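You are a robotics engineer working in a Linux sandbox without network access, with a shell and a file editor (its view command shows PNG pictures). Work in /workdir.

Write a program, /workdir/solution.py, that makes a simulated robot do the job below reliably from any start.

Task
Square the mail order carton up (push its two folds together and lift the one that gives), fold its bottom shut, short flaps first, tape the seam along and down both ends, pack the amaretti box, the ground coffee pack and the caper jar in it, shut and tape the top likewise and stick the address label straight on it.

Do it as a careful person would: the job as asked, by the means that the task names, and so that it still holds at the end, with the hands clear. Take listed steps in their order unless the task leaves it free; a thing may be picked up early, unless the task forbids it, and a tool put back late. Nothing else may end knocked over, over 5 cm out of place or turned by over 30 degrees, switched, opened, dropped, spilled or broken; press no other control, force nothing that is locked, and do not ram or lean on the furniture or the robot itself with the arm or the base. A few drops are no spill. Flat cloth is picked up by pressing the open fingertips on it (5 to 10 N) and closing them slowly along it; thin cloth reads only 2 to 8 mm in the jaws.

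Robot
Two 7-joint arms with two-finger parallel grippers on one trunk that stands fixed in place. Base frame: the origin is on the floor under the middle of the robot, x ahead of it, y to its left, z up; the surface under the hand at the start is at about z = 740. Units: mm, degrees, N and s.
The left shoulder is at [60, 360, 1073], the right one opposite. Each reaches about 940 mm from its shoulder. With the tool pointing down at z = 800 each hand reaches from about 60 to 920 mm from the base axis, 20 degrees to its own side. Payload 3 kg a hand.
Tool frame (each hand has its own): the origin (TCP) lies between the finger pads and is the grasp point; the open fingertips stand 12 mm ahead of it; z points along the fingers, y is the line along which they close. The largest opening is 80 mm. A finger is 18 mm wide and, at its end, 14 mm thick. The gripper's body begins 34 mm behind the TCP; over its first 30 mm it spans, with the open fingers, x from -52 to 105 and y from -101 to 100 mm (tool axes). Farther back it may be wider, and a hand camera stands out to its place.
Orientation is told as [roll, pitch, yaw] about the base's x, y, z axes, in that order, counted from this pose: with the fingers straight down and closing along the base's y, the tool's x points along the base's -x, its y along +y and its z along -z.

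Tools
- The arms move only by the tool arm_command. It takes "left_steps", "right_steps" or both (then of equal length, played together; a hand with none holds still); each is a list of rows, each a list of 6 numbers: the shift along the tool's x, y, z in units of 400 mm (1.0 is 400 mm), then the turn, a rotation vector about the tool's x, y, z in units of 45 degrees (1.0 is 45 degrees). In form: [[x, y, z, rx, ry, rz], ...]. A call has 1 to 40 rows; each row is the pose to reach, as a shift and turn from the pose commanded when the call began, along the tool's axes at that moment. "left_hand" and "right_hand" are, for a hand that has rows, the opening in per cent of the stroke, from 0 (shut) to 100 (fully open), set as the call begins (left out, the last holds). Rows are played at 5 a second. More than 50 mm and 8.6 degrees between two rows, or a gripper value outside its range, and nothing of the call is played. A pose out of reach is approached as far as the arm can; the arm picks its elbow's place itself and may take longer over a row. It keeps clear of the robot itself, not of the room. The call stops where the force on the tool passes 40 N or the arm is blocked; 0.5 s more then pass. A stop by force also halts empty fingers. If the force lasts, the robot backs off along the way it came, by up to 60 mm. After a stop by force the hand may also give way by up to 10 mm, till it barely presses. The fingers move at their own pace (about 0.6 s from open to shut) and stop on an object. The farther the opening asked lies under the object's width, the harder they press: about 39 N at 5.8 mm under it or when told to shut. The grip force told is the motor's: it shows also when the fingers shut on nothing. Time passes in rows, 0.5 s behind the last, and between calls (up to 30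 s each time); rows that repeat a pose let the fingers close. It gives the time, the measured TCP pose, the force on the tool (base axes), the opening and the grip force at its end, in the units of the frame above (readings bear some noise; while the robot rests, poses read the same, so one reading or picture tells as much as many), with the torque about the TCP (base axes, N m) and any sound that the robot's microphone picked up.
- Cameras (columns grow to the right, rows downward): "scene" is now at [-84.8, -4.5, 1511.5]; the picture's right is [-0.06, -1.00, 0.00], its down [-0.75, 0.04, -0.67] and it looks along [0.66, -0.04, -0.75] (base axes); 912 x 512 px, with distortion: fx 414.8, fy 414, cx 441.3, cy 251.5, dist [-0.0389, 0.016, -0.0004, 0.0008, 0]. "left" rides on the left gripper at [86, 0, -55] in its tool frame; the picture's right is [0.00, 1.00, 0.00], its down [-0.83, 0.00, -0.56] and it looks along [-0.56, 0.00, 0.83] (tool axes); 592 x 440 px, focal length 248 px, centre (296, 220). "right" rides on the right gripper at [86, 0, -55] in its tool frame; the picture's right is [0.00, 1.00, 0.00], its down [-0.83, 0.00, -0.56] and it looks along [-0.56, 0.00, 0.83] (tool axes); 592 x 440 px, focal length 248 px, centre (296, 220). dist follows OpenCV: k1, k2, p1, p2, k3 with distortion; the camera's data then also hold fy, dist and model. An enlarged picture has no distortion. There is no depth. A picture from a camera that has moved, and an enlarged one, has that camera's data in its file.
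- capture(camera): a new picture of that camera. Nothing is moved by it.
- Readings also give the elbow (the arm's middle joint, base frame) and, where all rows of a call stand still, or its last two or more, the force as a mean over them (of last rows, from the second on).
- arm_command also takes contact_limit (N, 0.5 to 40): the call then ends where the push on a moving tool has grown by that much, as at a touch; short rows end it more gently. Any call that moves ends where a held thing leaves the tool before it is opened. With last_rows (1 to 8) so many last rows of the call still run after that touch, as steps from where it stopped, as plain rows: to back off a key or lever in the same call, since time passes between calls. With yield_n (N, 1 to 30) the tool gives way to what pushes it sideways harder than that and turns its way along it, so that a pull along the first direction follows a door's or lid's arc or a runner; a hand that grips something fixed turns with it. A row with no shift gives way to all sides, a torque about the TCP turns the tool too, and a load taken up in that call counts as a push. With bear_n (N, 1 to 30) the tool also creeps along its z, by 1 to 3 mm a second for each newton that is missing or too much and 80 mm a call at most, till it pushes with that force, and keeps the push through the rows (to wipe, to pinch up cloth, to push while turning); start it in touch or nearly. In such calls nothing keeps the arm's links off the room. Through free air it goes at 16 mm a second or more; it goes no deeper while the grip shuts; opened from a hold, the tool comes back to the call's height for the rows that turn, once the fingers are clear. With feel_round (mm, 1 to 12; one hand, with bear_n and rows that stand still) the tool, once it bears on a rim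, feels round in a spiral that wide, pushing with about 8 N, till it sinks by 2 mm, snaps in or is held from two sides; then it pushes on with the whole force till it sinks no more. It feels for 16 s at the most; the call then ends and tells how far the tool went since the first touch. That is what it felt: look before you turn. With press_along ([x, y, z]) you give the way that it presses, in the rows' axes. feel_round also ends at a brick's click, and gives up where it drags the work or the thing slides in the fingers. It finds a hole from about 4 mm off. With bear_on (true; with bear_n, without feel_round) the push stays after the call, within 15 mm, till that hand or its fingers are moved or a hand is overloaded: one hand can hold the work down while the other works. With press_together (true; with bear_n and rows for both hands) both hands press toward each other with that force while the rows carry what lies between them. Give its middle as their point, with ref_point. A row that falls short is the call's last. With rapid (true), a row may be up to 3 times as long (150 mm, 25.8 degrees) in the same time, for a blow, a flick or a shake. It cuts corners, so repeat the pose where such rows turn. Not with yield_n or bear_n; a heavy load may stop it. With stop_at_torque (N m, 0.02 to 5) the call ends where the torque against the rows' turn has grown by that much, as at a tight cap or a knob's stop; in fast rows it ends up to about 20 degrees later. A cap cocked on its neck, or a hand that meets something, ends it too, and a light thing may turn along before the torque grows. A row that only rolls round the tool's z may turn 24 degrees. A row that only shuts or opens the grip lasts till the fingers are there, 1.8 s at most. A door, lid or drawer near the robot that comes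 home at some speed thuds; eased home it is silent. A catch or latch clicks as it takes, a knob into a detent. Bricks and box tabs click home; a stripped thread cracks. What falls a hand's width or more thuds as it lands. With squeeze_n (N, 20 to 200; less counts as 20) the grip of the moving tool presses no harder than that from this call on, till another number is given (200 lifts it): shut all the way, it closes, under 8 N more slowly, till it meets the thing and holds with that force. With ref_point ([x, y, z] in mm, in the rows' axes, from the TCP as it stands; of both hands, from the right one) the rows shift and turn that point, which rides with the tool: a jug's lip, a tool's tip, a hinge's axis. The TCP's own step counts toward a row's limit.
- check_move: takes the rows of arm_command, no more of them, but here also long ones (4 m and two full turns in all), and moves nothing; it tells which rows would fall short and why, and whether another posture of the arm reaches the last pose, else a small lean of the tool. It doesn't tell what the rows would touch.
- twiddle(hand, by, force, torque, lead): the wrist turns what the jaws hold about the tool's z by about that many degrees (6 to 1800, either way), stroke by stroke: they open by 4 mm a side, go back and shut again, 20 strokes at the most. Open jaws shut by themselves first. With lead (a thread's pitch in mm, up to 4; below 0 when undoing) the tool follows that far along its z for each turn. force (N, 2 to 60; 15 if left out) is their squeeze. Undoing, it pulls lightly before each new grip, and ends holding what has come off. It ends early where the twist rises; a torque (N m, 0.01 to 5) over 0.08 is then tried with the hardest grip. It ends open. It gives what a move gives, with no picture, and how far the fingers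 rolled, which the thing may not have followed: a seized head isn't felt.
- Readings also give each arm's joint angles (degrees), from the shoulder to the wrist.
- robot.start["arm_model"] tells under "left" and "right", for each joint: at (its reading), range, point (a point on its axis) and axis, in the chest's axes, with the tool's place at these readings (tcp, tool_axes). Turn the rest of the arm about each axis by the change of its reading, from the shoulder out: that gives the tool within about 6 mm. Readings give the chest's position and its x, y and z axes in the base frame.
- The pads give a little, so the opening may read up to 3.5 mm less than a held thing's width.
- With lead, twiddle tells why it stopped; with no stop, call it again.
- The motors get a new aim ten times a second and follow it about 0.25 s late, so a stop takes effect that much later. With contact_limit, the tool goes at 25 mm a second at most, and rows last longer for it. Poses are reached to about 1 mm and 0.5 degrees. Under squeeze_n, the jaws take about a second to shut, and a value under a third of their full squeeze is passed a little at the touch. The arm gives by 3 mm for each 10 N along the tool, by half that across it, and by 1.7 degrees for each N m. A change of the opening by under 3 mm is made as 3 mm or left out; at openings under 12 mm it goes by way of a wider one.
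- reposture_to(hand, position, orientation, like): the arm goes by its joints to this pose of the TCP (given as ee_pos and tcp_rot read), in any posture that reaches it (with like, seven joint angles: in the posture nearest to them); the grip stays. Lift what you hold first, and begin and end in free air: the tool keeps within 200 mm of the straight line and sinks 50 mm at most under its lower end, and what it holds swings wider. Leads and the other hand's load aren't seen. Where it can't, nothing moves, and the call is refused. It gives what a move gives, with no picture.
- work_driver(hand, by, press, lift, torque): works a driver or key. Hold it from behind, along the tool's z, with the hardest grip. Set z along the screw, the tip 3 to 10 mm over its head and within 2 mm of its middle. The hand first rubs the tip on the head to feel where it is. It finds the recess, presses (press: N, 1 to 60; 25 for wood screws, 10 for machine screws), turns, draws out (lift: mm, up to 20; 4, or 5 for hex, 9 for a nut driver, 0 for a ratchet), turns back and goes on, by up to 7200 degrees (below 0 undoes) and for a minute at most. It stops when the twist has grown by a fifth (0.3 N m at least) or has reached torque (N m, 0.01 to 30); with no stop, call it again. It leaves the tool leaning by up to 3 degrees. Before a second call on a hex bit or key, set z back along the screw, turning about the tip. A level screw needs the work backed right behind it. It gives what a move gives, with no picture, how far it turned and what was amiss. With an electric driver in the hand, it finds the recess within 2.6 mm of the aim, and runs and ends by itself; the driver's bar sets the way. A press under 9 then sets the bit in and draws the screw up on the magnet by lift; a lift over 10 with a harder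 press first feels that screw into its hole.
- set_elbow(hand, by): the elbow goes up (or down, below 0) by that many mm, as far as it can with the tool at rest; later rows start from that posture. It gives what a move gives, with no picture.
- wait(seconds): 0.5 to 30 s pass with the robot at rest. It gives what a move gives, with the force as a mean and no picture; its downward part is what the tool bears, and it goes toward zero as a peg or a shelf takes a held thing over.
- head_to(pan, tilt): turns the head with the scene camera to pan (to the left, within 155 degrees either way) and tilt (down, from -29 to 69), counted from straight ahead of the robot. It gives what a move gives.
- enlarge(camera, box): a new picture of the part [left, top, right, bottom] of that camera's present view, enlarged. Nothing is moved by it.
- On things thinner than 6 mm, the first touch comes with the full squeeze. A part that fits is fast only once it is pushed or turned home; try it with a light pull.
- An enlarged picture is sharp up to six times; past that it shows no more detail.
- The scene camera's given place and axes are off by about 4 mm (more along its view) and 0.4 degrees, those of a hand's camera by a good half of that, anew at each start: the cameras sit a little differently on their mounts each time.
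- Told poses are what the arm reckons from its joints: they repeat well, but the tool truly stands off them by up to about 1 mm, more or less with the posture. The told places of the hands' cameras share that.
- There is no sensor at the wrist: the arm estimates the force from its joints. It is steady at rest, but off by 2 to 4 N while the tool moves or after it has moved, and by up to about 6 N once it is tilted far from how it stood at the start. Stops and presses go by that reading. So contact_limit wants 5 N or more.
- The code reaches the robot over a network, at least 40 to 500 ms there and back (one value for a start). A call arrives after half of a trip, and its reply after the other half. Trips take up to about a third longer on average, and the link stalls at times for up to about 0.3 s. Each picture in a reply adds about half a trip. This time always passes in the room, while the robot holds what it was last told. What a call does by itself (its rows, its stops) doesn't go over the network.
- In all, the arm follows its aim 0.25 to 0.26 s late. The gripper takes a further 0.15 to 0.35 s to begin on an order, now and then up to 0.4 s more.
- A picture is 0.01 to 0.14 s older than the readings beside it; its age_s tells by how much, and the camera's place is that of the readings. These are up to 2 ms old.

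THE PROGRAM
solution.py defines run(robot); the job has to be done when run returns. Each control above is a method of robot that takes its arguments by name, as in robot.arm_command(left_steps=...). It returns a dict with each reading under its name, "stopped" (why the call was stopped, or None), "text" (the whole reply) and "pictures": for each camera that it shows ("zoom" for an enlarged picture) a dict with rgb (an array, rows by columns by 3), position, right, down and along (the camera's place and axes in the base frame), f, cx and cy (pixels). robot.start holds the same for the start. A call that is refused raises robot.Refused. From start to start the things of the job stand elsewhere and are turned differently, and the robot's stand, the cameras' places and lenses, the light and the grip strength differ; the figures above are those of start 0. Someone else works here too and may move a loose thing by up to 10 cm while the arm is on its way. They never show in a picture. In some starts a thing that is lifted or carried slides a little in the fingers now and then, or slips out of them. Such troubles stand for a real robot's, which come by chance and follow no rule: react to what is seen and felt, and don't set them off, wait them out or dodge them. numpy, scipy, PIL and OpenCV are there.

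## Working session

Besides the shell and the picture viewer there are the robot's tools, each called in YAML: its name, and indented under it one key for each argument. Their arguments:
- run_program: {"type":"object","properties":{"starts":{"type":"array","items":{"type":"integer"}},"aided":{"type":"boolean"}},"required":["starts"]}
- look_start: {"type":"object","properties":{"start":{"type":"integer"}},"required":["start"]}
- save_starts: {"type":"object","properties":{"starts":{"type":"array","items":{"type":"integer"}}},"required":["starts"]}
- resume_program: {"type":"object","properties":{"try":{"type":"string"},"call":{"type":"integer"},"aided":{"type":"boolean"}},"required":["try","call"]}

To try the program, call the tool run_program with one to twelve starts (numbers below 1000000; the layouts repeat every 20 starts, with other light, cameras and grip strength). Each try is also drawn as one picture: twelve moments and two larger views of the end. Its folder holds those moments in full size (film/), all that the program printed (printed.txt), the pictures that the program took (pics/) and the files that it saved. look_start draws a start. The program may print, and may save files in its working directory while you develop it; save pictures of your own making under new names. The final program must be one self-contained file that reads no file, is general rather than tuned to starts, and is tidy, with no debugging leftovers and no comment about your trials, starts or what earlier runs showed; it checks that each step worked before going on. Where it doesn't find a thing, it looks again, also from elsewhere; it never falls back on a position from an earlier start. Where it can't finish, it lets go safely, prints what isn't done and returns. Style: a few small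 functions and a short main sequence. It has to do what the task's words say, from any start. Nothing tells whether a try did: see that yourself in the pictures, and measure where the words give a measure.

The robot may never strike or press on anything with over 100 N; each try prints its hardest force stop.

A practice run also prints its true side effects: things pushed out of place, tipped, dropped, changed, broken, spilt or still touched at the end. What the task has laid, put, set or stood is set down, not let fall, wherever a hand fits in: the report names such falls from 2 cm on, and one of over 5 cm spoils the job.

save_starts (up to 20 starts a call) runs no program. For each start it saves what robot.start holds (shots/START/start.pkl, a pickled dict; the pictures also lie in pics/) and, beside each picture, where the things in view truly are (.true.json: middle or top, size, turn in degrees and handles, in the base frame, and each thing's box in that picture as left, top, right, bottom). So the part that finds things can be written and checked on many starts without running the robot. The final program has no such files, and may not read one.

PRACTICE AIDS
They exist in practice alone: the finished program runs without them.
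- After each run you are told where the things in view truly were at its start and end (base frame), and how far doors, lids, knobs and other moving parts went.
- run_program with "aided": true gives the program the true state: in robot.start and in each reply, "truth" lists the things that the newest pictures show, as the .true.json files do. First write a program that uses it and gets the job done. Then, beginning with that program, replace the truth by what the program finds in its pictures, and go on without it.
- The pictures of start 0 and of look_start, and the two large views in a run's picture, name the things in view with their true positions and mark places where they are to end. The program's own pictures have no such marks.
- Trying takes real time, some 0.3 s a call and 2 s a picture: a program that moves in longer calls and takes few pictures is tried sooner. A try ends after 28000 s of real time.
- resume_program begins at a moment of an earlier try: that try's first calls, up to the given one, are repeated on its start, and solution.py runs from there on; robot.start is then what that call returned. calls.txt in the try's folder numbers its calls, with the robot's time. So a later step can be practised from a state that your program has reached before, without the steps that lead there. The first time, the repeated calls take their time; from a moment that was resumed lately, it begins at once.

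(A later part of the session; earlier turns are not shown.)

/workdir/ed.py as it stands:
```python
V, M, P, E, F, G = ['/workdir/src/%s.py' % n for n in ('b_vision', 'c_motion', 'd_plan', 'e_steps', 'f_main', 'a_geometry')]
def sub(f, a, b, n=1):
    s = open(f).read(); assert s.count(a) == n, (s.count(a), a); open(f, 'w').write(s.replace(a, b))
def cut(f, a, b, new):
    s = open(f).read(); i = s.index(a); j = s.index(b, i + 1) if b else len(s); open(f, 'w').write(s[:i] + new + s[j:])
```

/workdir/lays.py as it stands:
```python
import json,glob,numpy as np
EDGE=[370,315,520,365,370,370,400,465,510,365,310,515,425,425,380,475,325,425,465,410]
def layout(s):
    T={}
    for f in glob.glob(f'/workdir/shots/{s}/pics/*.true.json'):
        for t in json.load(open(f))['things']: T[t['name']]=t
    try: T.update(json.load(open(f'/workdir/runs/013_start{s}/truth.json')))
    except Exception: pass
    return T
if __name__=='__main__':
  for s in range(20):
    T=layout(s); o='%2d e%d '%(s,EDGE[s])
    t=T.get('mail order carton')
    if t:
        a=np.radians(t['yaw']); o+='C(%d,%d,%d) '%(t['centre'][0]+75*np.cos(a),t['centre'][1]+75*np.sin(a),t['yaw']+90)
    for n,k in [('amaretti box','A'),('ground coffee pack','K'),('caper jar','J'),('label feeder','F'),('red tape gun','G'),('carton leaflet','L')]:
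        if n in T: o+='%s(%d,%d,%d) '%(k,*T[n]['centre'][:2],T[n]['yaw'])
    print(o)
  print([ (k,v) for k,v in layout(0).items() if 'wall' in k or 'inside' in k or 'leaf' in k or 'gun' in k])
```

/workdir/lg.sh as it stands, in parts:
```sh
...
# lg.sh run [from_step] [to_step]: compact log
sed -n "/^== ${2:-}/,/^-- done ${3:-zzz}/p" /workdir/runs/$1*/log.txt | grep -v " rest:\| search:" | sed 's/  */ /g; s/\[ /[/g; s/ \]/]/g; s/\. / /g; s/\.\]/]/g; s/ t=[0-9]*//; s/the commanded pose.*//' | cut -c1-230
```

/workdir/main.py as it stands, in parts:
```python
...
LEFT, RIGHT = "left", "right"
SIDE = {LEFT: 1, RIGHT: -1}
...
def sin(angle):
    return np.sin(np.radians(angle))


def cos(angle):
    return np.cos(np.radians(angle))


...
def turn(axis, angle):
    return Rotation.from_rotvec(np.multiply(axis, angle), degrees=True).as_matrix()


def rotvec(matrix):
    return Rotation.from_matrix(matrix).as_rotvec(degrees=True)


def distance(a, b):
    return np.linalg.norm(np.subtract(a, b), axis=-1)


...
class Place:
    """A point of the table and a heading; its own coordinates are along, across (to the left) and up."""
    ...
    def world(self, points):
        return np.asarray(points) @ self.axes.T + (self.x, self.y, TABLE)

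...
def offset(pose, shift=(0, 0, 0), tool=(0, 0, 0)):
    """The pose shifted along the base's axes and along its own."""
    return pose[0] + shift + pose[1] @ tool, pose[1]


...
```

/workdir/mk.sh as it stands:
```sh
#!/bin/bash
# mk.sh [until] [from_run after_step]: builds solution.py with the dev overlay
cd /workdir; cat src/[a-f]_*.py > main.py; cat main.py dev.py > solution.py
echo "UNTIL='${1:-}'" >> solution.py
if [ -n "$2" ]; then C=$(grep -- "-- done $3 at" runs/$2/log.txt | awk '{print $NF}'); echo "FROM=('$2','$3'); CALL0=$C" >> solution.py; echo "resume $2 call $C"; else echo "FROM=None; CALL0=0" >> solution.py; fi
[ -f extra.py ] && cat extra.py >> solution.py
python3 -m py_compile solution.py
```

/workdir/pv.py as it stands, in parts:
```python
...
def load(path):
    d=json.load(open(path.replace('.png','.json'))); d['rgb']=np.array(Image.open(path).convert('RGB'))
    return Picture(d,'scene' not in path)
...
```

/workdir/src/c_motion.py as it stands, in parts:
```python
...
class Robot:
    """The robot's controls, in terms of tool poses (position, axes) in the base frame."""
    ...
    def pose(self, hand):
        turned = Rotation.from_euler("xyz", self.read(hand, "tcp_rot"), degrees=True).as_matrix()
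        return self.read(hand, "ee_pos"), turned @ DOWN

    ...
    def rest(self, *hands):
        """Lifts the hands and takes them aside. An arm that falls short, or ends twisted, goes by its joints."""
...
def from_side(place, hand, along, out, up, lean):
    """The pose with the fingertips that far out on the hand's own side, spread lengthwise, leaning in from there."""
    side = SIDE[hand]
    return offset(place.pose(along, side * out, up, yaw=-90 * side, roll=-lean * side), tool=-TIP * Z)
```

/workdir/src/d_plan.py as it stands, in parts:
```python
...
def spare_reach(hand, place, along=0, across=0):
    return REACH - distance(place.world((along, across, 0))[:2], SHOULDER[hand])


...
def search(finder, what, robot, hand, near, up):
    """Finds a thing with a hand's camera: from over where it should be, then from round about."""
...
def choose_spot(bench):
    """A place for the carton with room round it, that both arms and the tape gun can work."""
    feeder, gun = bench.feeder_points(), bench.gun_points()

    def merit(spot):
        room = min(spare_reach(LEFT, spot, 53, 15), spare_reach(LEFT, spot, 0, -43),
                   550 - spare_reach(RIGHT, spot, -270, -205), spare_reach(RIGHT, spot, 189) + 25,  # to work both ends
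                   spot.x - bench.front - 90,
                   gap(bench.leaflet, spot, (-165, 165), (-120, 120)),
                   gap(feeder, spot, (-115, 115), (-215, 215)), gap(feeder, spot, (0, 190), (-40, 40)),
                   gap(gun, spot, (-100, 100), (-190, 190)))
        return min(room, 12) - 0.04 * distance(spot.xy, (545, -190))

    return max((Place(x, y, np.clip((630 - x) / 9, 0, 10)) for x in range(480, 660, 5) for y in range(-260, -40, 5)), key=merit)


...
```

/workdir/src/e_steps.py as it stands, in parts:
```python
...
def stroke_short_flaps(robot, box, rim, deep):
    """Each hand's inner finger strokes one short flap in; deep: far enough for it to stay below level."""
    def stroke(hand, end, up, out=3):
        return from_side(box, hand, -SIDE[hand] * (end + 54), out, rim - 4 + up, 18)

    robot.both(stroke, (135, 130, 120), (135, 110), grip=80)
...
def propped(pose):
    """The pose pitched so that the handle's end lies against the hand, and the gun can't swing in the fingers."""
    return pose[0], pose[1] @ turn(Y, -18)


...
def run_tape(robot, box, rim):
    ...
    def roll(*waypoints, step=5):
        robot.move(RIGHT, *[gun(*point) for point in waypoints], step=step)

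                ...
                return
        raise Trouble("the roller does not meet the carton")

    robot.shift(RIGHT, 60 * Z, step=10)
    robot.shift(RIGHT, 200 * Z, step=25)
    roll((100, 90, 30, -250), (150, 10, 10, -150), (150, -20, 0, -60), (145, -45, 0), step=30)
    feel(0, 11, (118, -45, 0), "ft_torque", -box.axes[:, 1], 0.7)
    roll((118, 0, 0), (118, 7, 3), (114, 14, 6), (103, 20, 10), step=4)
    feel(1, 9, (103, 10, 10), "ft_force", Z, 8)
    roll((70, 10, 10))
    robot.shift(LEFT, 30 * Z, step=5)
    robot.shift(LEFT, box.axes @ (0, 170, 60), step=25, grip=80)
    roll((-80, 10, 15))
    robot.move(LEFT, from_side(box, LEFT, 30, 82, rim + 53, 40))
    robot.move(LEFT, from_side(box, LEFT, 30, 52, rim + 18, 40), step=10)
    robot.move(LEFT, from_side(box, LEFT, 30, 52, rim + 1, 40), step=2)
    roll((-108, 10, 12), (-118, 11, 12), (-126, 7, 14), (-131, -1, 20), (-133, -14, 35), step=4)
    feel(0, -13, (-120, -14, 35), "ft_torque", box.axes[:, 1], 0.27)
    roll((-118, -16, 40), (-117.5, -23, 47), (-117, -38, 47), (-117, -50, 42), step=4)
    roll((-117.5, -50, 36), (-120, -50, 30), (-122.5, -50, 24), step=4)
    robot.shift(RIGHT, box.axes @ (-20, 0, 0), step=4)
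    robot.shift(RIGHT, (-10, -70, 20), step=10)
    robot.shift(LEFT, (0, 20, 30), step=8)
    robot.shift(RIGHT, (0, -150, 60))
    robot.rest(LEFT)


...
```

```bash
cd /workdir && grep -v "feel:\|let_go\|_gun\|hold_long\|picture\|search\|saw\|held\|shows" runs/060_start0/log.txt | sed 's/  */ /g; s/\[ /[/g; s/ t=[0-9]*//' | cut -c1-190 | grep -v "^ \|run_tape:10[23][0-9] l" | head -60; grep "^\[35[0-4]\]\|^\[34[5-9]\]" runs/060_start0/log.txt | sed 's/  */ /g' | cut -c1-130
```

```text
== tape_top
[306] rest:445 r p[450.9 -559.8 1099.5] r[0 0 0] F[0.4 -0.8 -1. ] T[18 -5 7] o80.1 g0 e1395 [-2 -22 -23 136 -9 65 -20] 
[322] run_tape:1028 r p[600.6 -600.7 828.6] r[0 -18 22] F[1.1 -1.6 -4.9] T[10 11 19] o21.9 g39 e1314 
[323] run_tape:1029 r p[599.5 -601.4 1029.5] r[0 -18 22] F[2.1 -1.4 -4.8] T[4 49 13] o21.9 g39 e1380 
[324] run_tape:1030 r p[717.5 -137.4 991.3] r[2 72 -79] F[-2.4 0.8 -5.1] T[17 -6 -29] o21.9 g39 e1266 
[330] run_tape:1032 r p[649.2 -147.9 1059.1] r[30 69 -52] F[-2.1 0.8 -5.5] T[14 9 -32] o21.9 g39 e1340 
[340] run_tape:1034 r p[621.1 -153.3 1049.4] r[34 69 -49] F[0.1 0.2 13.4] T[1 -47 -20] o21.9 g39 e1353 
[343] run_tape:1037 r p[457.6 -180.8 1048.2] r[45 66 -39] F[0.2 2. 16.6] T[9 -78 -18] o21.9 g38 e1397 
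[346] run_tape:1040 l p[562.8 -101.4 869.1] r[0 -40 -80] F[-1.9 2.5 14.9] T[-37 11 -25] o79.6 g0 e1248 
[347] run_tape:1041 r p[399. -192.6 1044.4] r[52 64 -32] F[-2.6 2.1 -4.5] T[-3 19 -23] o21.9 g39 e1397 
[348] tape_seam:1074 r p[398.1 -342.2 1164.9] r[52 63 -32] F[-1.9 1.7 -4.9] T[3 1 -21] o21.9 g39 e1388 
[353] rest:445 r p[449.4 -559.6 1101.5] r[0 0 0] F[1.6 -2. 0.2] T[44 2 5] o52.0 g0 e1394 [-1 -23 -24 136 -10 65 -18] 
!! TROUBLE <run_path>.Trouble: the arm was stopped: stopped in row 19 (right hand): the force on the tool passed its limit at 42 N (the readings are from after the stop); the commanded pose 
[359] rest:445 l p[450.8 420. 1100. ] r[0 0 0] F[2.4 -0.8 -0.1] T[-24 23 4] o79.7 g0 e1324 [-70 -48 50 140 36 78 -40] 
[360] rest-REPOSTURE:448 l p[450. 420.4 1099.6] r[0 0 0] F[2.6 -0.2 -0.2] T[-23 19 -7] o79.7 g0 e1389 [2 -29 -9 143 -5 66 -5] 
[361] rest:445 r p[449.9 -559.1 1100.3] r[0 0 0] F[-0.1 -0.5 0.5] T[21 -16 3] o63.9 g0 e1394 [-1 -22 -24 136 -10 65 -19] 
[364] rest:445 r p[449.4 -559.8 1101.1] r[0 0 0] F[1.9 -1.1 0.2] T[30 13 -8] o63.9 g0 e1394 [-1 -22 -24 136 -10 65 -19] 
[380] run_tape:1028 r p[595.5 -603.1 830.3] r[0 -18 21] F[1. -1.8 -4.1] T[13 26 16] o21.9 g38 e1316 
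[381] run_tape:1029 r p[594.8 -603. 1030.7] r[0 -18 21] F[-0.4 -1.5 -2.3] T[2 32 9] o21.9 g39 e1382 
[382] run_tape:1030 r p[720.6 -138.1 991.9] r[2 72 -80] F[-2. -0.1 -4.4] T[13 -6 -39] o21.9 g38 e1266 
[391] run_tape:1032 r p[648.2 -148.7 1060.2] r[30 69 -53] F[-0.9 0.8 -5.4] T[25 5 -8] o21.9 g39 e1342 
[399] run_tape:1034 r p[616.2 -154.7 1053.4] r[33 69 -50] F[1.4 0.8 15.2] T[3 -38 -3] o21.9 g38 e1356 
[402] run_tape:1037 r p[452.6 -180.1 1051.7] r[45 66 -39] F[0.3 3.1 18.9] T[-5 -73 -17] o21.9 g38 e1399 
[405] run_tape:1040 l p[564.4 -101.4 869.8] r[0 -40 -81] F[-1. 3. 17.4] T[-13 26 -23] o79.9 g0 e1251 
[406] run_tape:1041 r p[337. -196.8 1004.8] r[66 51 -21] F[-0.8 0.5 -6.7] T[41 12 -2] o21.9 g39 e1388 
[413] run_tape:1043 r p[324.3 -199. 987. ] r[71 45 -17] F[-5.5 1.9 -5.5] T[3 52 -24] o22.1 g38 e1382 
[414] tape_seam:1074 r p[323.1 -349. 1107.3] r[72 44 -16] F[-1.4 2.1 -6. ] T[27 23 -10] o22.1 g38 e1383 
[419] rest:445 r p[450. -561.6 1100.6] r[0 0 0] F[2. -1.3 -0.9] T[35 1 2] o52.0 g0 e1394 [-52 -22 22 135 9 66 -35] 
!! TROUBLE <run_path>.OutOfReach: a pose is out of reach
[425] rest:445 l p[449.1 419.4 1100.9] r[0 0 0] F[1.7 0.9 -0.6] T[-32 1 -8] o80.1 g0 e1349 [-136 41 136 141 -29 73 17] 
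[426] rest-REPOSTURE:448 l p[450.4 420.2 1100. ] r[0 0 0] F[1.4 1.5 -1. ] T[-45 -4 10] o80.1 g0 e1388 [2 -29 -10 142 -5 66 -5] 
[427] rest:445 r p[450.1 -561.5 1100.8] r[1 0 0] F[-0.6 -1.5 0.2] T[41 -12 -2] o63.9 g0 e1396 [-50 -21 20 135 8 66 -34] 
[430] rest:445 r p[451.8 -559.1 1100.2] r[0 0 0] F[0.8 -2.1 -1.6] T[44 0 4] o63.9 g0 e1395 [-50 -21 21 135 8 65 -34] 
[446] run_tape:1028 r p[596.2 -600.9 828.2] r[0 -18 22] F[1.8 -0.9 -4.1] T[2 39 9] o21.9 g39 e1313 
[447] run_tape:1029 r p[596. -600.8 1028.6] r[0 -18 22] F[1. -1.8 -1.9] T[4 29 -8] o21.9 g39 e1382 
[448] run_tape:1030 r p[719.4 -134.4 989.1] r[1 72 -79] F[-1.4 0.6 -4.1] T[20 8 -16] o21.9 g38 e1250 
[456] run_tape:1032 r p[648.2 -146.4 1057.3] r[30 70 -52] F[-2.4 2.4 -5.1] T[17 -6 -27] o21.9 g38 e1332 
[463] run_tape:1034 r p[616.7 -151.9 1052.1] r[31 69 -50] F[-0.5 1.7 8.5] T[20 -16 -20] o21.9 g38 e1348 
[466] run_tape:1037 r p[452.3 -179.6 1051.3] r[43 66 -40] F[-0.8 2.3 7.5] T[8 -29 -15] o21.9 g39 e1394 
[469] run_tape:1040 l p[562.9 -99.8 870. ] r[0 -40 -80] F[-1.5 3.5 20.5] T[-43 31 -18] o80.1 g0 e1253 
[470] run_tape:1041 r p[337.2 -199.1 1008. ] r[66 51 -20] F[-1.2 1.8 -4.1] T[1 22 -12] o21.9 g38 e1379 
[477] run_tape:1043 r p[320.3 -203.4 984.1] r[72 43 -15] F[-4.5 1.1 -4.4] T[7 71 -11] o22.1 g39 e1361 
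[478] tape_seam:1074 r p[319.1 -353.4 1104.6] r[73 42 -15] F[-0.7 1.4 -4.7] T[18 27 -16] o22.1 g39 e1375 
[483] rest:445 r p[451.5 -562.7 1100.2] r[0 0 0] F[0.7 -0.9 1.2] T[26 3 6] o52.0 g0 e1382 [-74 -27 42 134 19 68 -43] 
[484] rest-REPOSTURE:448 r p[449.8 -559.5 1100.4] r[0 0 0] F[0.4 -1.2 -0.3] T[34 4 -5] o52.0 g0 e1393 [3 -23 -27 135 -11 66 -18] 
!! TROUBLE <run_path>.OutOfReach: a pose is out of reach
[490] rest:445 l p[449.1 419.5 1100.3] r[0 0 0] F[0.4 -1.1 -0.5] T[-5 -7 -1] o80.1 g0 e1349 [-137 41 136 141 -29 73 17] 
[491] rest-REPOSTURE:448 l p[449.9 420.3 1100.4] r[0 0 0] F[1.7 1.1 -1.3] T[-31 3 16] o80.1 g0 e1389 [2 -29 -9 143 -5 66 -5] 
[492] rest:445 r p[450.4 -561. 1099.6] r[0 0 0] F[0.1 -0.7 -0.9] T[33 1 -3] o63.9 g0 e1392 [2 -22 -27 135 -11 66 -18] 
Traceback (most recent call last):
<run_path>.OutOfReach: a pose is out of reach

During handling of the above exception, another exception occurred:

Traceback (most recent call last):
<run_path>.Trouble: a pose is out of reach

[345] run_tape:1039 t=773 l p[ 562.5 -101.3 879.3] r[ 0 -40 -80] F[1.8 2. 0.9] T[-30 1 -29] o79.7 g0 e1254 
[346] run_tape:1040 t=775 l p[ 562.8 -101.4 869.1] r[ 0 -40 -80] F[-1.9 2.5 14.9] T[-37 11 -25] o79.6 g0 e1248 
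[347] run_tape:1041 t=779 r p[ 399. -192.6 1044.4] r[ 52 64 -32] F[-2.6 2.1 -4.5] T[ -3 19 -23] o21.9 g39 e1397 
[348] tape_seam:1074 t=782 r p[ 398.1 -342.2 1164.9] r[ 52 63 -32] F[-1.9 1.7 -4.9] T[ 3 1 -21] o21.9 g39 e1388 
[349] return_gun:986 t=788 r p[ 599.3 -602.1 800.3] r[ 0 -18 22] F[-0.1 -2.5 -5.4] T[15 19 9] o21.9 g38 e1297 
[350] return_gun:987 t=790 r p[ 600. -602.2 770.6] r[ 0 -18 22] F[ 0.9 -2.8 -2.8] T[15 25 18] o21.9 g38 e1277 
[351] return_gun:988 t=792 r p[ 600. -602.2 770.6] r[ 0 -18 22] F[ 2.4 -3.2 0.4] T[41 22 16] o52.0 g0 e1277 
[352] return_gun:989 t=794 r p[ 599.8 -601.5 830.9] r[ 0 -18 22] F[ 3.1 -0.9 0.1] T[11 14 21] o52.0 g0 e1314 
[353] rest:445 t=796 r p[ 449.4 -559.6 1101.5] r[0 0 0] F[ 1.6 -2. 0.2] T[44 2 5] o52.0 g0 e1394 [ -1 -23 -24 136 -10 65 -18] 
[354] picture scene btf=90 bw=92 ftf=90 ltf=90 lw=87 
```

```bash
cd /workdir && grep "^\[\(32[5-9]\|33[0-9]\|38[3-9]\|39[0-8]\|40[7-9]\|41[0-3]\|47[1-7]\)\]" runs/060_start0/log.txt | sed 's/  */ /g; s/ t=[0-9]*//' | cut -c1-200; grep "^\[33[1-5]\]" runs/058_start0/log.txt | sed 's/  */ /g; s/ t=[0-9]*//' | cut -c1-200
```

```text
[325] feel:1022 r p[ 701.4 -139.6 991.7] r[ 1 72 -80] F[-1.4 1.4 -5.9] T[ 35 0 -21] o21.9 g39 e1279 
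[326] feel:1022 r p[ 699.8 -139.3 990.9] r[ 1 72 -79] F[-1.9 0.7 -5.8] T[ 30 7 -14] o21.9 g39 e1280 
[327] feel:1022 r p[ 699. -139.9 991.1] r[ 2 72 -78] F[-0.2 1.6 -5.1] T[ 22 -19 -11] o21.9 g39 e1281 
[328] feel:1022 r p[ 697.9 -140.3 991.5] r[ 3 72 -77] F[ 1.7 1.7 -5.1] T[ 20 -41 -7] o21.9 g39 e1283 
[329] feel:1022 r p[ 696.6 -140.6 991.3] r[ 4 72 -76] F[ 1.3 1.9 -5.3] T[ 19 -68 -15] o21.9 g39 e1283 
[330] run_tape:1032 r p[ 649.2 -147.9 1059.1] r[ 30 69 -52] F[-2.1 0.8 -5.5] T[ 14 9 -32] o21.9 g39 e1340 
[331] feel:1022 r p[ 648.1 -148.6 1058.1] r[ 30 69 -52] F[-0.4 0.4 -4.7] T[12 3 -3] o21.9 g39 e1340 
[332] feel:1022 r p[ 647.9 -148.5 1056.1] r[ 30 69 -52] F[-0.2 0.8 -5.4] T[ 3 -7 -5] o21.9 g38 e1340 
[333] feel:1022 r p[ 647.8 -148.2 1055.5] r[ 30 69 -52] F[-0.6 0.7 -5.5] T[ 4 -9 -11] o21.9 g39 e1340 
[334] feel:1022 r p[ 648.7 -148.4 1053.7] r[ 30 69 -52] F[-1.9 1.6 -6. ] T[ 14 -8 -22] o21.9 g38 e1339 
[335] feel:1022 r p[ 648.6 -148.3 1051.6] r[ 30 69 -52] F[-1.9 2.2 -5.2] T[ 23 -5 -15] o21.9 g39 e1339 
[336] feel:1022 r p[ 648.3 -147.9 1051.1] r[ 30 69 -52] F[-2. 1.7 -5.4] T[ 24 -2 -14] o21.9 g38 e1339 
[337] feel:1022 r p[ 649.4 -148. 1050. ] r[ 30 69 -52] F[-1.8 2. -2. ] T[ 28 7 -13] o21.9 g39 e1337 
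[338] feel:1022 r p[ 649.2 -148. 1049.7] r[ 30 69 -52] F[-1.6 2.2 1.1] T[ 26 8 -10] o21.9 g39 e1337 
[339] feel:1022 r p[ 651.7 -148.1 1049.5] r[ 30 69 -52] F[-3.9 1.4 12.1] T[-15 27 -18] o21.9 g38 e1336 
[383] feel:1022 r p[ 705.3 -140.3 992.1] r[ 2 72 -80] F[-1.6 1. -5.8] T[ 25 -10 -12] o21.9 g38 e1278 
[384] feel:1022 r p[ 703. -140. 992.] r[ 2 72 -80] F[-2.3 1. -5.5] T[ 26 -2 -32] o21.9 g39 e1279 
[385] feel:1022 r p[ 702. -140.6 991.3] r[ 2 72 -80] F[-1.1 1.8 -5.1] T[ 9 0 -13] o21.9 g39 e1280 
[386] feel:1022 r p[ 700.2 -141. 991.9] r[ 2 72 -80] F[-1.7 1.7 -5. ] T[ 14 1 -19] o21.9 g39 e1281 
[387] feel:1022 r p[ 699.3 -141.2 992.2] r[ 2 72 -79] F[-1.6 0.7 -4.4] T[ 18 -8 -20] o21.9 g38 e1283 
[388] feel:1022 r p[ 698.2 -141.4 992.6] r[ 3 72 -78] F[ 2. 2. -4.5] T[ 22 -51 -1] o21.9 g38 e1283 
[389] feel:1022 r p[ 696.9 -141.5 992.4] r[ 4 72 -77] F[ 1.9 1.1 -4.5] T[ 20 -68 -8] o21.9 g38 e1285 
[390] feel:1022 r p[ 696.2 -141.9 992.3] r[ 5 72 -76] F[ 2.2 -0.5 -4.4] T[ 33 -76 -13] o21.9 g39 e1286 
[391] run_tape:1032 r p[ 648.2 -148.7 1060.2] r[ 30 69 -53] F[-0.9 0.8 -5.4] T[25 5 -8] o21.9 g39 e1342 
[392] feel:1022 r p[ 646.8 -149.2 1058.4] r[ 30 69 -53] F[-2.2 1. -5.3] T[ -3 -2 -13] o21.9 g38 e1342 
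[393] feel:1022 r p[ 646.4 -149. 1057.8] r[ 30 69 -53] F[-1.4 0.9 -5. ] T[ 0 -3 -8] o21.9 g39 e1342 
[394] feel:1022 r p[ 646.6 -148.6 1055.8] r[ 30 69 -53] F[-0.6 1.6 -5.3] T[12 -1 -3] o21.9 g38 e1342 
[395] feel:1022 r p[ 647.3 -148.7 1054.2] r[ 30 69 -53] F[-1.7 1.8 -4.2] T[11 6 0] o21.9 g39 e1341 
[396] feel:1022 r p[ 647.1 -149.3 1053.3] r[ 30 69 -53] F[-2.3 1. -2.6] T[10 7 -4] o21.9 g39 e1341 
[397] feel:1022 r p[ 647.8 -148.8 1053. ] r[ 30 69 -52] F[-2.3 1.5 2. ] T[ 2 -8 -17] o21.9 g39 e1340 
[398] feel:1022 r p[ 647.8 -148.8 1053. ] r[ 30 69 -52] F[-2.5 1.4 5.2] T[ 1 -5 -19] o21.9 g39 e1340 
[407] feel:1022 r p[ 337. -196.9 1004.8] r[ 66 51 -21] F[-0.9 0.5 -6.5] T[40 12 -4] o21.9 g39 e1388 
[408] feel:1022 r p[ 338.4 -196.7 1004.2] r[ 66 51 -21] F[-1.5 1. -6. ] T[ 38 21 -18] o21.9 g39 e1390 
[409] feel:1022 r p[ 339.9 -196.5 1004.5] r[ 66 51 -21] F[-1.5 2.3 -5.5] T[ 7 22 -29] o21.9 g39 e1389 
[410] feel:1022 r p[ 340.9 -196.5 1004.3] r[ 66 51 -21] F[-1.8 1. -5.3] T[ 11 14 -25] o21.9 g38 e1391 
[411] feel:1022 r p[ 342.3 -195.4 1004.5] r[ 66 51 -21] F[-2.6 0.7 -5.8] T[ 24 7 -17] o21.9 g39 e1390 
[412] feel:1022 r p[ 343.8 -196.1 1004.7] r[ 66 52 -21] F[-4.3 0.2 -4.8] T[ -1 31 -29] o21.9 g39 e1392 
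[413] run_tape:1043 r p[ 324.3 -199. 987. ] r[ 71 45 -17] F[-5.5 1.9 -5.5] T[ 3 52 -24] o22.1 g38 e1382 
[471] feel:1022 r p[ 337.4 -199.1 1008.1] r[ 66 51 -20] F[-1.1 1.8 -4.1] T[ 2 22 -10] o21.9 g38 e1380 
[472] feel:1022 r p[ 338.8 -199.1 1007.7] r[ 66 51 -20] F[-1.7 0.7 -4.6] T[ 6 14 -19] o21.9 g38 e1380 
[473] feel:1022 r p[ 340.5 -199.3 1008.4] r[ 66 51 -20] F[-1.2 0.4 -4.4] T[ 14 10 -13] o21.9 g39 e1381 
[474] feel:1022 r p[ 342.1 -198.1 1008.5] r[ 66 51 -20] F[-2.2 0.8 -5.1] T[ 21 16 -13] o21.9 g39 e1380 
[475] feel:1022 r p[ 343.5 -198.3 1007.9] r[ 66 51 -20] F[-1.6 1. -5.1] T[ 16 33 -13] o21.9 g39 e1381 
[476] feel:1022 r p[ 343.6 -198.3 1007.5] r[ 66 51 -20] F[-3.5 -0.1 -5. ] T[ 12 58 -14] o21.9 g39 e1382 
[477] run_tape:1043 r p[ 320.3 -203.4 984.1] r[ 72 43 -15] F[-4.5 1.1 -4.4] T[ 7 71 -11] o22.1 g39 e1361 
[331] feel:1016 r p[ 647.9 -146. 1057. ] r[ 29 70 -53] F[-2.1 1. -5. ] T[ 16 10 -31] o21.9 g38 e1340 
[332] feel:1016 r p[ 649.2 -145.7 1055.1] r[ 29 70 -53] F[-3.1 0.7 -4.2] T[ 9 -10 -25] o21.9 g39 e1339 
[333] feel:1016 r p[ 648.8 -145.4 1053.3] r[ 29 70 -53] F[-3.1 1.5 -4. ] T[ 5 -15 -26] o21.9 g38 e1339 
[334] feel:1016 r p[ 648.8 -145.2 1053.2] r[ 29 70 -53] F[-2.7 1.4 -1.9] T[ 4 -19 -27] o21.9 g39 e1339 
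[335] feel:1016 r p[ 649.3 -145.1 1053.1] r[ 29 70 -53] F[-2.5 1.1 5. ] T[ 6 -20 -12] o21.9 g38 e1339 
```

```bash
cd /workdir; python3 - <<'EOF'
import json,re,glob
d=json.load(open(glob.glob('runs/050*/chk.json')[0]))
for yaw in (10,20):
  for x in (490,520,550,600,650):
    for y in (-100,-160,-220):
        o=[]
        for k,v in d.items():
            n,a,b,c=k.split()
            if (int(a),int(b),int(c))==(yaw,x,y) and not v.startswith('every') and n not in('shortx','label'):
                m=re.search(r'(\w+) hand would fall short: row ([\d, ]+)\(row \d+: (.*?); short by ([\d.]+)',v)
                o.append('%s:%s r%s %s %s'%(n,m[1][0],m[2].strip().replace(' ',''),m[3][:14],m[4]) if m else n+v[:50])
        print(yaw,x,y,o)
EOF
```

```text
10 490 -100 ['tape187:r r11 joint 4 at its 8.0']
10 490 -160 []
10 490 -220 []
10 520 -100 []
10 520 -160 []
10 520 -220 []
10 550 -100 []
10 550 -160 []
10 550 -220 []
10 600 -100 []
10 600 -160 []
10 600 -220 ['pack:l r1,2,3,4,5 the arm is str 9.0']
10 650 -100 ['short:r r1,2,3,6 the arm is str 39.0', 'tape112:r r3 the arm is str 21.0']
10 650 -160 ['short:r r1,2,3 the arm is str 32.0', 'tape187:r r2,3 the arm is str 32.0', 'tape112:r r2,3 the arm is str 22.0', 'pack:l r1,2,3,4,5 the arm is str 8.0']
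10 650 -220 ['short:l r2 the arm would  16.0', 'tape187:l r1 the arm is str 6.0', 'tape112:r r2,3 the arm is str 76.0', 'pack:l r1,2,3,4,5 the arm is str 53.0']
20 490 -100 []
20 490 -160 []
20 490 -220 ['short:l r2 the arm would  17.0']
20 520 -100 []
20 520 -160 []
20 520 -220 ['short:l r2,3 the arm would  31.0']
20 550 -100 []
20 550 -160 []
20 550 -220 ['short:l r2,3 the arm would  45.0']
20 600 -100 ['short:l r2 the arm would  14.0', 'tape187:r r2 the arm is str 22.0', 'tape112:r r2 the arm is str 17.0']
20 600 -160 ['short:l r2 the arm would  9.0', 'tape187:r r2 the arm is str 59.0', 'tape112:r r2 the arm is str 43.0']
20 600 -220 ['short:l r2,3 the arm would  53.0', 'tape187:r r1,2,3 the arm is str 42.0', 'tape112:r r2,3 the arm is str 135.0', 'pack:l r3,4,5 the arm is str 121.0']
20 650 -100 ['short:r r1,2,3,6 the arm is str 71.0', 'tape187:r r1,2,3,4 the arm is str 58.0', 'tape112:r r1,2,3,4 the arm is str 24.0', 'turn:r r4 the arm is str 6.0']
20 650 -160 ['short:l r2 the arm would  9.0', 'tape187:r r1,2,3,5,6,7,8,9,10,11,12,13,14 the arm is str 94.0', 'tape112:r r1,2,3,4 the arm is str 67.0', 'turn:r r4 the arm is str 11.0', 'pack:l r3,4,5 the arm is str 94.0']
20 650 -220 ['short:l r2,3 the arm would  58.0', 'tape187:l r1,2 the arm is str 18.0', 'tape112:r r1,2,3,4 the arm is str 94.0', 'turn:r r4 the arm is str 22.0', 'pack:l r1,2,3,4,5 the arm is str 42.0']
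```

```bash
cd /workdir && cat > extra.py <<'EOF'
def run(controls):
    import re
    robot = Robot(controls); robot.rest(LEFT, RIGHT)
    def chk(paths):
        kw = {}
        for h, poses in paths.items():
            p0, a0 = robot.aim[h]
            kw[h + '_steps'] = [np.r_[(p - p0) @ a0 / 400, rotvec(a0.T @ a) / 45].tolist() for p, a in poses]
        try: return controls.check_move(**kw)['text'].split('clock:')[0]
        except Exception as e: return 'REFUSED ' + str(e)
    def stages(box):
        S = {}
        S['short'] = {h: [from_side(box, h, -SIDE[h] * (e + 54), o, z, 18) for e, z, o in [(135, 313, 120), (135, 293, 3), (130, 225, 3), (70, 214, 3), (92, 146, 3), (130, 150, 3), (62, 96, 3)]] for h in SIDE}
        for rim in (187, 112):
            def gun(along, up, tilt, across=0):
                return propped(offset(box.pose(along, across, rim + 2 + up, yaw=-90, roll=90, pitch=-tilt), tool=(181, 34, 0)))
            hold, hold2 = box.pose(-70, 0, rim + 11), from_side(box, LEFT, 30, 52, rim + 1, 40)
            up = box.pose(-70, 170, rim + 100)
            S['tape%d' % rim] = {RIGHT: [gun(*p) for p in [(100,90,30,-250),(150,10,10,-150),(145,-45,0),(119,-45,0),(110,10,10),(70,10,10),(70,10,10),(-80,10,12),(-80,10,12),(-135,-14,35),(-120,-23,46),(-120,-50,44),(-122,-50,24),(-150,-30,24,-70)]],
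                                 LEFT: [box.pose(-70, 0, rim + 130)] + [hold] * 5 + [up, up] + [hold2] * 6}
        o = Place(0, 0)
        def Q(h, g, hs, axes, a):
            t = box.axes @ turn(Y, a)
            return box.world((0, 0, hs[0] * cos(a) + hs[1] * sin(a) + 12)) + t @ (g[0], SIDE[h] * 92, g[1]), t @ axes
        S['turn'] = {h: [from_side(box, h, -68, 170, 290, 40)] + [Q(h, (-68, 75), (94.7, 114), from_side(o, h, 0, 0, 0, 82)[1], a) for a in (0, 45, 90)]
                     + [Q(h, (-15.5, 68), (114, 94.7), turn(Y, -90) @ from_side(o, h, 0, 0, 0, 78)[1] @ turn(Z, 180), a) for a in (0, 45, 90)] for h in SIDE}
        S['pack'] = {LEFT: [box.pose(52, 15, 230), box.pose(60, 15, 77), box.pose(3, -41, 230, -90), box.pose(3, -41, 69, -90), box.pose(-40, 15, 230, -179), box.pose(-57, 15, 77, -179), box.pose(0, 76, 263, -179)]}
        S['label'] = {RIGHT: [box.pose(-60, -60, 320, yaw=90), Place(725, 44, -10).pose(-55, 0, 77, yaw=90, pitch=-55)] + [box.pose(a, -36, 114 + u, yaw=90, pitch=-30) for a, u in ((10, 140), (-40, 30), (-85, 55))]}
        return S
    out = {}
    for yaw in (5, 10, 15, 20, 25):
        for x in (490, 520, 550, 580, 620):
            if (yaw < 10 and x < 550) or (yaw > 15 and x > 550): continue
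            for y in (-110, -150, -190, -230):
                for n, paths in stages(Place(x, y, yaw)).items(): out['%s %d %d %d' % (n, yaw, x, y)] = chk(paths)
    _json.dump(out, open('chk.json', 'w'))
EOF
./mk.sh
cat > chk3.py <<'EOF'
import json,re,glob,sys,collections
d=json.load(open(glob.glob('runs/%s*/chk.json'%sys.argv[1])[0])); R=collections.defaultdict(dict)
for k,v in d.items():
    n,a,b,c=k.split(); o=R[int(a),int(b)].setdefault(int(c),[])
    if not v.startswith('every'):
        m=re.search(r'(\w+) hand would fall short: row (\d+).*?\(row \d+: (.*?); short by (\d+)',v)
        o.append('%s.%s%s%s%s'%(n.replace('ape',''),m[1][0],m[2],'S' if 'stretch' in m[3] else 'J' if 'joint' in m[3] else 'C',m[4]) if m else n+v[:50])
for k,r in R.items(): print(k,' | '.join('%d: %s'%(y,' '.join(o) or 'ok') for y,o in r.items()))
EOF
```

```text
(no output)
```

run_program:
  starts: [0]
  aided: true

```text
start 0: the program ran to its end; ended at 26 s after 457 calls; force stops 0; side effects: none; picture: runs/061_start0/film.png
truly, at the start (base frame, mm): amaretti box middle [455.0, 7.0, 765.0], turned 80.0 degrees; mail order carton inside top [608.0, -127.0, 818.0], turned -147.0 degrees; ground coffee pack middle [563.0, 95.0, 762.0], turned -106.0 degrees; caper jar middle [456.0, 168.0, 770.0], turned 99.0 degrees; address label middle [725.0, 44.0, 815.0], turned -100.0 degrees; label feeder middle [751.0, 40.0, 777.0], turned -100.0 degrees; mail order carton back top flap middle [561.0, -329.0, 751.0], turned to 0.0 degrees (shut 90.0, open 0.0); mail order carton back wall middle [510.0, -251.0, 751.0], turned to 178.0 degrees (shut 90.0, open 0.0); mail order carton left bottom flap middle [615.0, -74.0, 748.0], turned to 0.0 degrees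 (shut 90.0, open 0.0); mail order carton front top flap middle [687.0, -247.0, 742.0], turned to 0.0 degrees (shut 90.0, open 0.0); mail order carton right wall middle [480.0, -271.0, 744.0], turned to 2.0 degrees (shut 90.0, open 0.0); mail order carton left top flap middle [714.0, -224.0, 748.0], turned to 0.0 degrees (shut 90.0, open 0.0); mail order carton left wall middle [664.0, -149.0, 748.0], turned to 2.0 degrees (shut 90.0, open 0.0); mail order carton front bottom flap middle [583.0, -90.0, 742.0], turned to 0.0 degrees (shut 90.0, open 0.0); mail order carton back bottom flap middle [458.0, -173.0, 751.0], turned to 0.0 degrees (shut 90.0, open 0.0); red tape gun middle [632.0, -575.0, 769.0], turned 22.0 degrees
truly, at the end (base frame, mm): amaretti box middle [455.0, 7.0, 765.0], turned 80.0 degrees; mail order carton inside top [608.0, -127.0, 818.0], turned -147.0 degrees; ground coffee pack middle [563.0, 95.0, 762.0], turned -106.0 degrees; caper jar middle [456.0, 168.0, 770.0], turned 99.0 degrees; address label middle [725.0, 44.0, 815.0], turned -100.0 degrees; red tape gun middle [632.0, -575.0, 769.0], turned 22.0 degrees; mail order carton right top flap middle [530.0, -346.0, 744.0], turned to -0.0 degrees (shut 90.0, open 0.0); mail order carton back top flap middle [561.0, -329.0, 751.0], turned to 0.0 degrees (shut 90.0, open 0.0)
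truly, parts that move: mail order carton back top flap turns from 90 (shut) to 0 (open) degrees: 0 at the start, 0 to 0 on the way, 0 at the end; mail order carton back wall turns from 90 (shut) to 0 (open) degrees: 178 at the start, 178 to 178 on the way, 178 at the end; mail order carton left bottom flap turns from 90 (shut) to 0 (open) degrees: 0 at the start, 0 to 0 on the way, 0 at the end; mail order carton front top flap turns from 90 (shut) to 0 (open) degrees: 0 at the start, 0 to 0 on the way, 0 at the end; mail order carton right wall turns from 90 (shut) to 0 (open) degrees: 2 at the start, 2 to 2 on the way, 2 at the end; mail order carton left top flap turns from 90 (shut) to 0 (open) degrees: 0 at the start, 0 to 0 on the way, 0 at the end; mail order carton left wall turns from 90 (shut) to 0 (open) degrees: 2 at the start, 2 to 2 on the way, 2 at the end; mail order carton front bottom flap turns from 90 (shut) to 0 (open) degrees: 0 at the start, 0 to 0 on the way, 0 at the end
```

```bash
cd /workdir && python3 chk3.py 061
```

```text
(5, 550) -110: t187.r11J15 | -150: t187.r11J22 t112.r11J24 | -190: t187.r11J19 t112.r11J22 | -230: ok
(5, 580) -110: ok | -150: ok | -190: ok | -230: pack.l1S9
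(5, 620) -110: ok | -150: ok | -190: pack.l1S12 | -230: pack.l1S44
(10, 490) -110: t187.r10J24 t112.r10J34 | -150: t187.r10J25 t112.r10J36 | -190: t187.r10J18 t112.r10J30 | -230: t187.r11C5 t112.r11C28
(10, 520) -110: t187.r11J31 t112.r10J6 | -150: t187.r11J29 t112.r10J8 | -190: t187.r11J12 t112.r11J16 | -230: ok
(10, 550) -110: ok | -150: ok | -190: ok | -230: pack.l3S11
(10, 580) -110: ok | -150: ok | -190: ok | -230: pack.l3S152
(10, 620) -110: ok | -150: ok | -190: pack.l1S7 | -230: pack.l1S38
(15, 490) -110: t187.r10J8 t112.r10J17 | -150: t187.r11J21 t112.r10J8 | -190: t187.r12C15 t112.r11C14 | -230: ok
(15, 520) -110: t187.r11J11 t112.r11J12 | -150: ok | -190: ok | -230: ok
(15, 550) -110: ok | -150: ok | -190: ok | -230: pack.l3S16
(15, 580) -110: ok | -150: ok | -190: ok | -230: pack.l3S110
(15, 620) -110: short.r1S21 | -150: short.r1S16 | -190: short.r1S13 t187.r2S12 pack.l3S120 | -230: short.l2C17 t187.r2S43 t112.r2S17 pack.l1S33
(20, 490) -110: t187.r11J5 t112.r11J8 | -150: ok | -190: ok | -230: short.l2C17
(20, 520) -110: ok | -150: ok | -190: ok | -230: short.l2C32
(20, 550) -110: ok | -150: ok | -190: ok | -230: short.l2C45 pack.l3S16
(25, 490) -110: ok | -150: ok | -190: short.l2C17 turn.l2J25 | -230: short.l2C67 turn.l2J36
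(25, 520) -110: ok | -150: ok | -190: short.l2C32 | -230: short.l2C79 turn.l2J23
(25, 550) -110: ok | -150: short.l2C10 | -190: short.l2C47 | -230: short.l2C87 turn.l6J39 pack.l3S20
```

```bash
cd /workdir && python3 - <<'EOF'
import json,re,glob
d=json.load(open(glob.glob('runs/050*/chk.json')[0]))
for k,v in d.items():
    if k.startswith('shortx') and int(k.split()[1])>0 and int(k.split()[2])<650: print(k, 'ok' if v.startswith('every') else re.sub(r' hand would fall short| mm and.*','',v)[:110])
d=json.load(open(glob.glob('runs/061*/chk.json')[0])); print(d['short 20 520 -230'][:300]); print(d['tape187 15 490 -190'][:300])
EOF
```

```text
shortx 10 490 -100 ok
shortx 10 490 -160 ok
shortx 10 490 -220 ok
shortx 10 520 -100 ok
shortx 10 520 -160 ok
shortx 10 520 -220 ok
shortx 10 550 -100 ok
shortx 10 550 -160 ok
shortx 10 550 -220 left: row 2, 3, 6 (row 2: the arm is stretched; short by 39.0
shortx 10 600 -100 left: row 2 (row 2: the arm is stretched; short by 12.0
shortx 10 600 -160 left: row 2, 3, 6 (row 2: the arm is stretched; short by 60.0
shortx 10 600 -220 left: row 2, 3, 4, 5, 6, 7 (row 2: the arm is stretched; short by 109.0
shortx 20 490 -100 ok
shortx 20 490 -160 ok
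shortx 20 490 -220 ok
shortx 20 520 -100 ok
shortx 20 520 -160 ok
shortx 20 520 -220 ok
shortx 20 550 -100 ok
shortx 20 550 -160 ok
shortx 20 550 -220 ok
shortx 20 600 -100 ok
shortx 20 600 -160 left: row 2 (row 2: the arm is stretched; short by 4.0
shortx 20 600 -220 left: row 2, 3, 6 (row 2: the arm is stretched; short by 46.0
left hand would fall short: row 2 (row 2: the arm would meet the other arm; short by 32.0 mm and 0.0 degrees; another posture of the arm reaches the last pose)
right hand would fall short: row 12 (row 12: the arm would meet the robot's body; short by 15.0 mm and 1.0 degrees; another posture of the arm reaches the last pose)
```

```bash
cd /workdir && rm extra.py && python3 - <<'EOF'
from ed import *
sub(P, '550 - spare_reach(RIGHT, spot, -270, -205), spare_reach(RIGHT, spot, 189) + 25,  # to work both ends', '558 - spare_reach(RIGHT, spot, -317, -195), spare_reach(RIGHT, spot, 189) + 25,  # to work both ends')
sub(P, 'distance(spot.xy, (545, -190))', 'distance(spot.xy, (555, -170))')
sub(P, 'np.clip((630 - x) / 9, 0, 10)', 'np.clip((640 - x) / 6, 0, 18)')
sub(E, '''    def stroke(hand, end, up, out=3):
        return from_side(box, hand, -SIDE[hand] * (end + 54), out, rim - 4 + up, 18)
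''', '''    left_end = 1 if spare_reach(LEFT, box, 189) > -45 else -1

    def stroke(hand, end, up, out=3):
        return from_side(box, hand, left_end * SIDE[hand] * (end + 54), out, rim - 4 + up, 18)
''')
sub(E, '''    roll((-80, 10, 15))''', '''    roll((-80, 10, 12))''')
sub(E, '''    roll((-108, 10, 12), (-118, 11, 12), (-126, 7, 14), (-131, -1, 20), (-133, -14, 35), step=4)''',
 '''    roll((-116, 10, 11), (-124, 14, 11), (-133, 11, 11), (-133, -6, 15), (-133, -14, 35), step=4)''')
sub(E, '''roll((-118, -16, 40), (-117.5, -23, 47), (-117, -38, 47), (-117, -50, 42), step=4)''', '''roll((-118, -16, 40), (-117.5, -23, 45), (-117.5, -38, 45), (-117, -50, 42), step=4)''')
sub(E, '''"ft_force", Z, 8)''', '''"ft_force", Z, 6.5)''')
EOF
python3 tplan.py 2>&1 | tail -20 | cut -c1-175; ./mk.sh
```

```text
0 spot [ 555 -170] flat (572,-210,33)->(545,-240,90) 39 15 reach 149 3  a r54 s0->(580,250,0)z142 g r47 s0->(730,220,0)z160 [91, 56, 33] 1.7s
1 spot [ 480 -220] flat (551,-433,113)->(545,-300,60) 41 18 reach 14 -44  cR r47 s0->(400,220,0)z227 g r79 s0->(640,220,0)z204 a r3 s36->(430,70,0)z61 [46, 54, 77] 2.1s
2 spot [ 620 -115] flat (672,-243,71)->(620,-210,90) 38 44 reach 106 -24  a r13 s0->(760,310,0)z187 g r19 s23->(640,160,0)z24 [23, 28, 27] 1.4s
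3 spot [ 550 -170] flat (560,-202,113)->(560,-202,113) 27 57 reach 212 22  a r14 s36->(460,220,0)z93 g r30 s0->(760,280,0)z229 [119, 61, 51] 1.7s
4 spot [ 530 -170] flat (610,-268,109)->(530,-270,80) 13 0 reach 112 -11  g r22 s0->(730,220,0)z173 [34, 82, 25] 1.3s
5 spot [ 555 -170] flat (562,-160,60)->(545,-90,100) 16 15 reach 261 113  g r63 s0->(430,190,0)z1 c r44 s0->(550,190,0)z3 [66, 81, 29] 1.6s
6 spot [ 555 -170] flat (596,-286,73)->(545,-225,90) 15 46 reach 158 15  a r118 s0->(490,100,-90)z14 [78, 22, 59] 1.2s
7 spot [ 565 -160] flat (624,-275,75)->(575,-270,90) 17 18 reach 107 -38  a r59 s0->(550,160,0)z82 g r24 s0->(700,280,0)z203 [69, 73, 64] 1.5s
8 spot [ 615 -115] flat (663,-272,95)->(620,-210,90) 92 60 reach 106 -24  a r55 s0->(790,310,0)z200 [46, 21, 68] 1.0s
9 spot [ 555 -170] flat (560,-210,90)->(560,-210,90) 98 32 reach 155 16  a r85 s0->(460,100,0)z35 [39, 60, 19] 1.2s
10 spot [ 520 -170] flat (498,-106,96)->(530,-90,110) 4 18 reach 299 124  a r67 s0->(400,280,0)z36 c r49 s0->(670,310,0)z159 [117, 26, 43] 1.6s
11 spot [ 615 -120] flat (732,-413,64)->(620,-210,90) 23 114 reach 106 -24  a r41 s0->(700,160,0)z26 c r27 s0->(760,310,0)z208 gR r93 s0->(580,130,-90)z1 [27, 13, 75] 1.8s
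12 spot [ 555 -170] flat (715,-290,81)->(545,-195,110) 12 17 reach 224 37  a r109 s0->(670,190,0)z112 g r67 s0->(640,310,0)z218 [37, 37, 40] 1.6s
13 spot [ 555 -170] flat (726,-211,85)->(530,-210,100) 9 34 reach 205 36  g r18 s0->(520,310,0)z176 a r15 s6->(670,310,0)z218 [84, 58, 53] 1.7s
14 spot [ 520 -175] flat (612,-246,98)->(545,-240,90) 29 20 reach 149 3  a r27 s0->(700,250,0)z168 g r11 s36->(460,100,0)z25 [43, 35, 45] 1.6s
15 spot [ 580 -145] flat (635,-303,79)->(575,-210,90) 18 48 reach 143 6  c r21 s0->(670,310,0)z187 [50, 57, 67] 1.1s
16 spot [ 520 -170] flat (535,-258,86)->(535,-258,86) 42 35 reach 133 -5  c r33 s0->(580,310,0)z222 [43, 10, 77] 1.2s
17 spot [ 520 -215] flat (589,-297,109)->(530,-270,60) 5 4 reach 45 -11  a r16 s35->(760,250,0)z210 [88, 49, 23] 1.2s
18 spot [ 565 -160] flat (610,-284,88)->(575,-210,90) 16 43 reach 143 6  a r89 s0->(550,190,0)z52 g r22 s0->(700,310,0)z185 [99, 41, 52] 1.5s
19 spot [ 555 -170] flat (554,-284,77)->(545,-255,90) 17 18 reach 139 -8  a r68 s0->(670,190,0)z114 g r57 s0->(670,310,0)z228 [37, 37, 41] 1.6s
```

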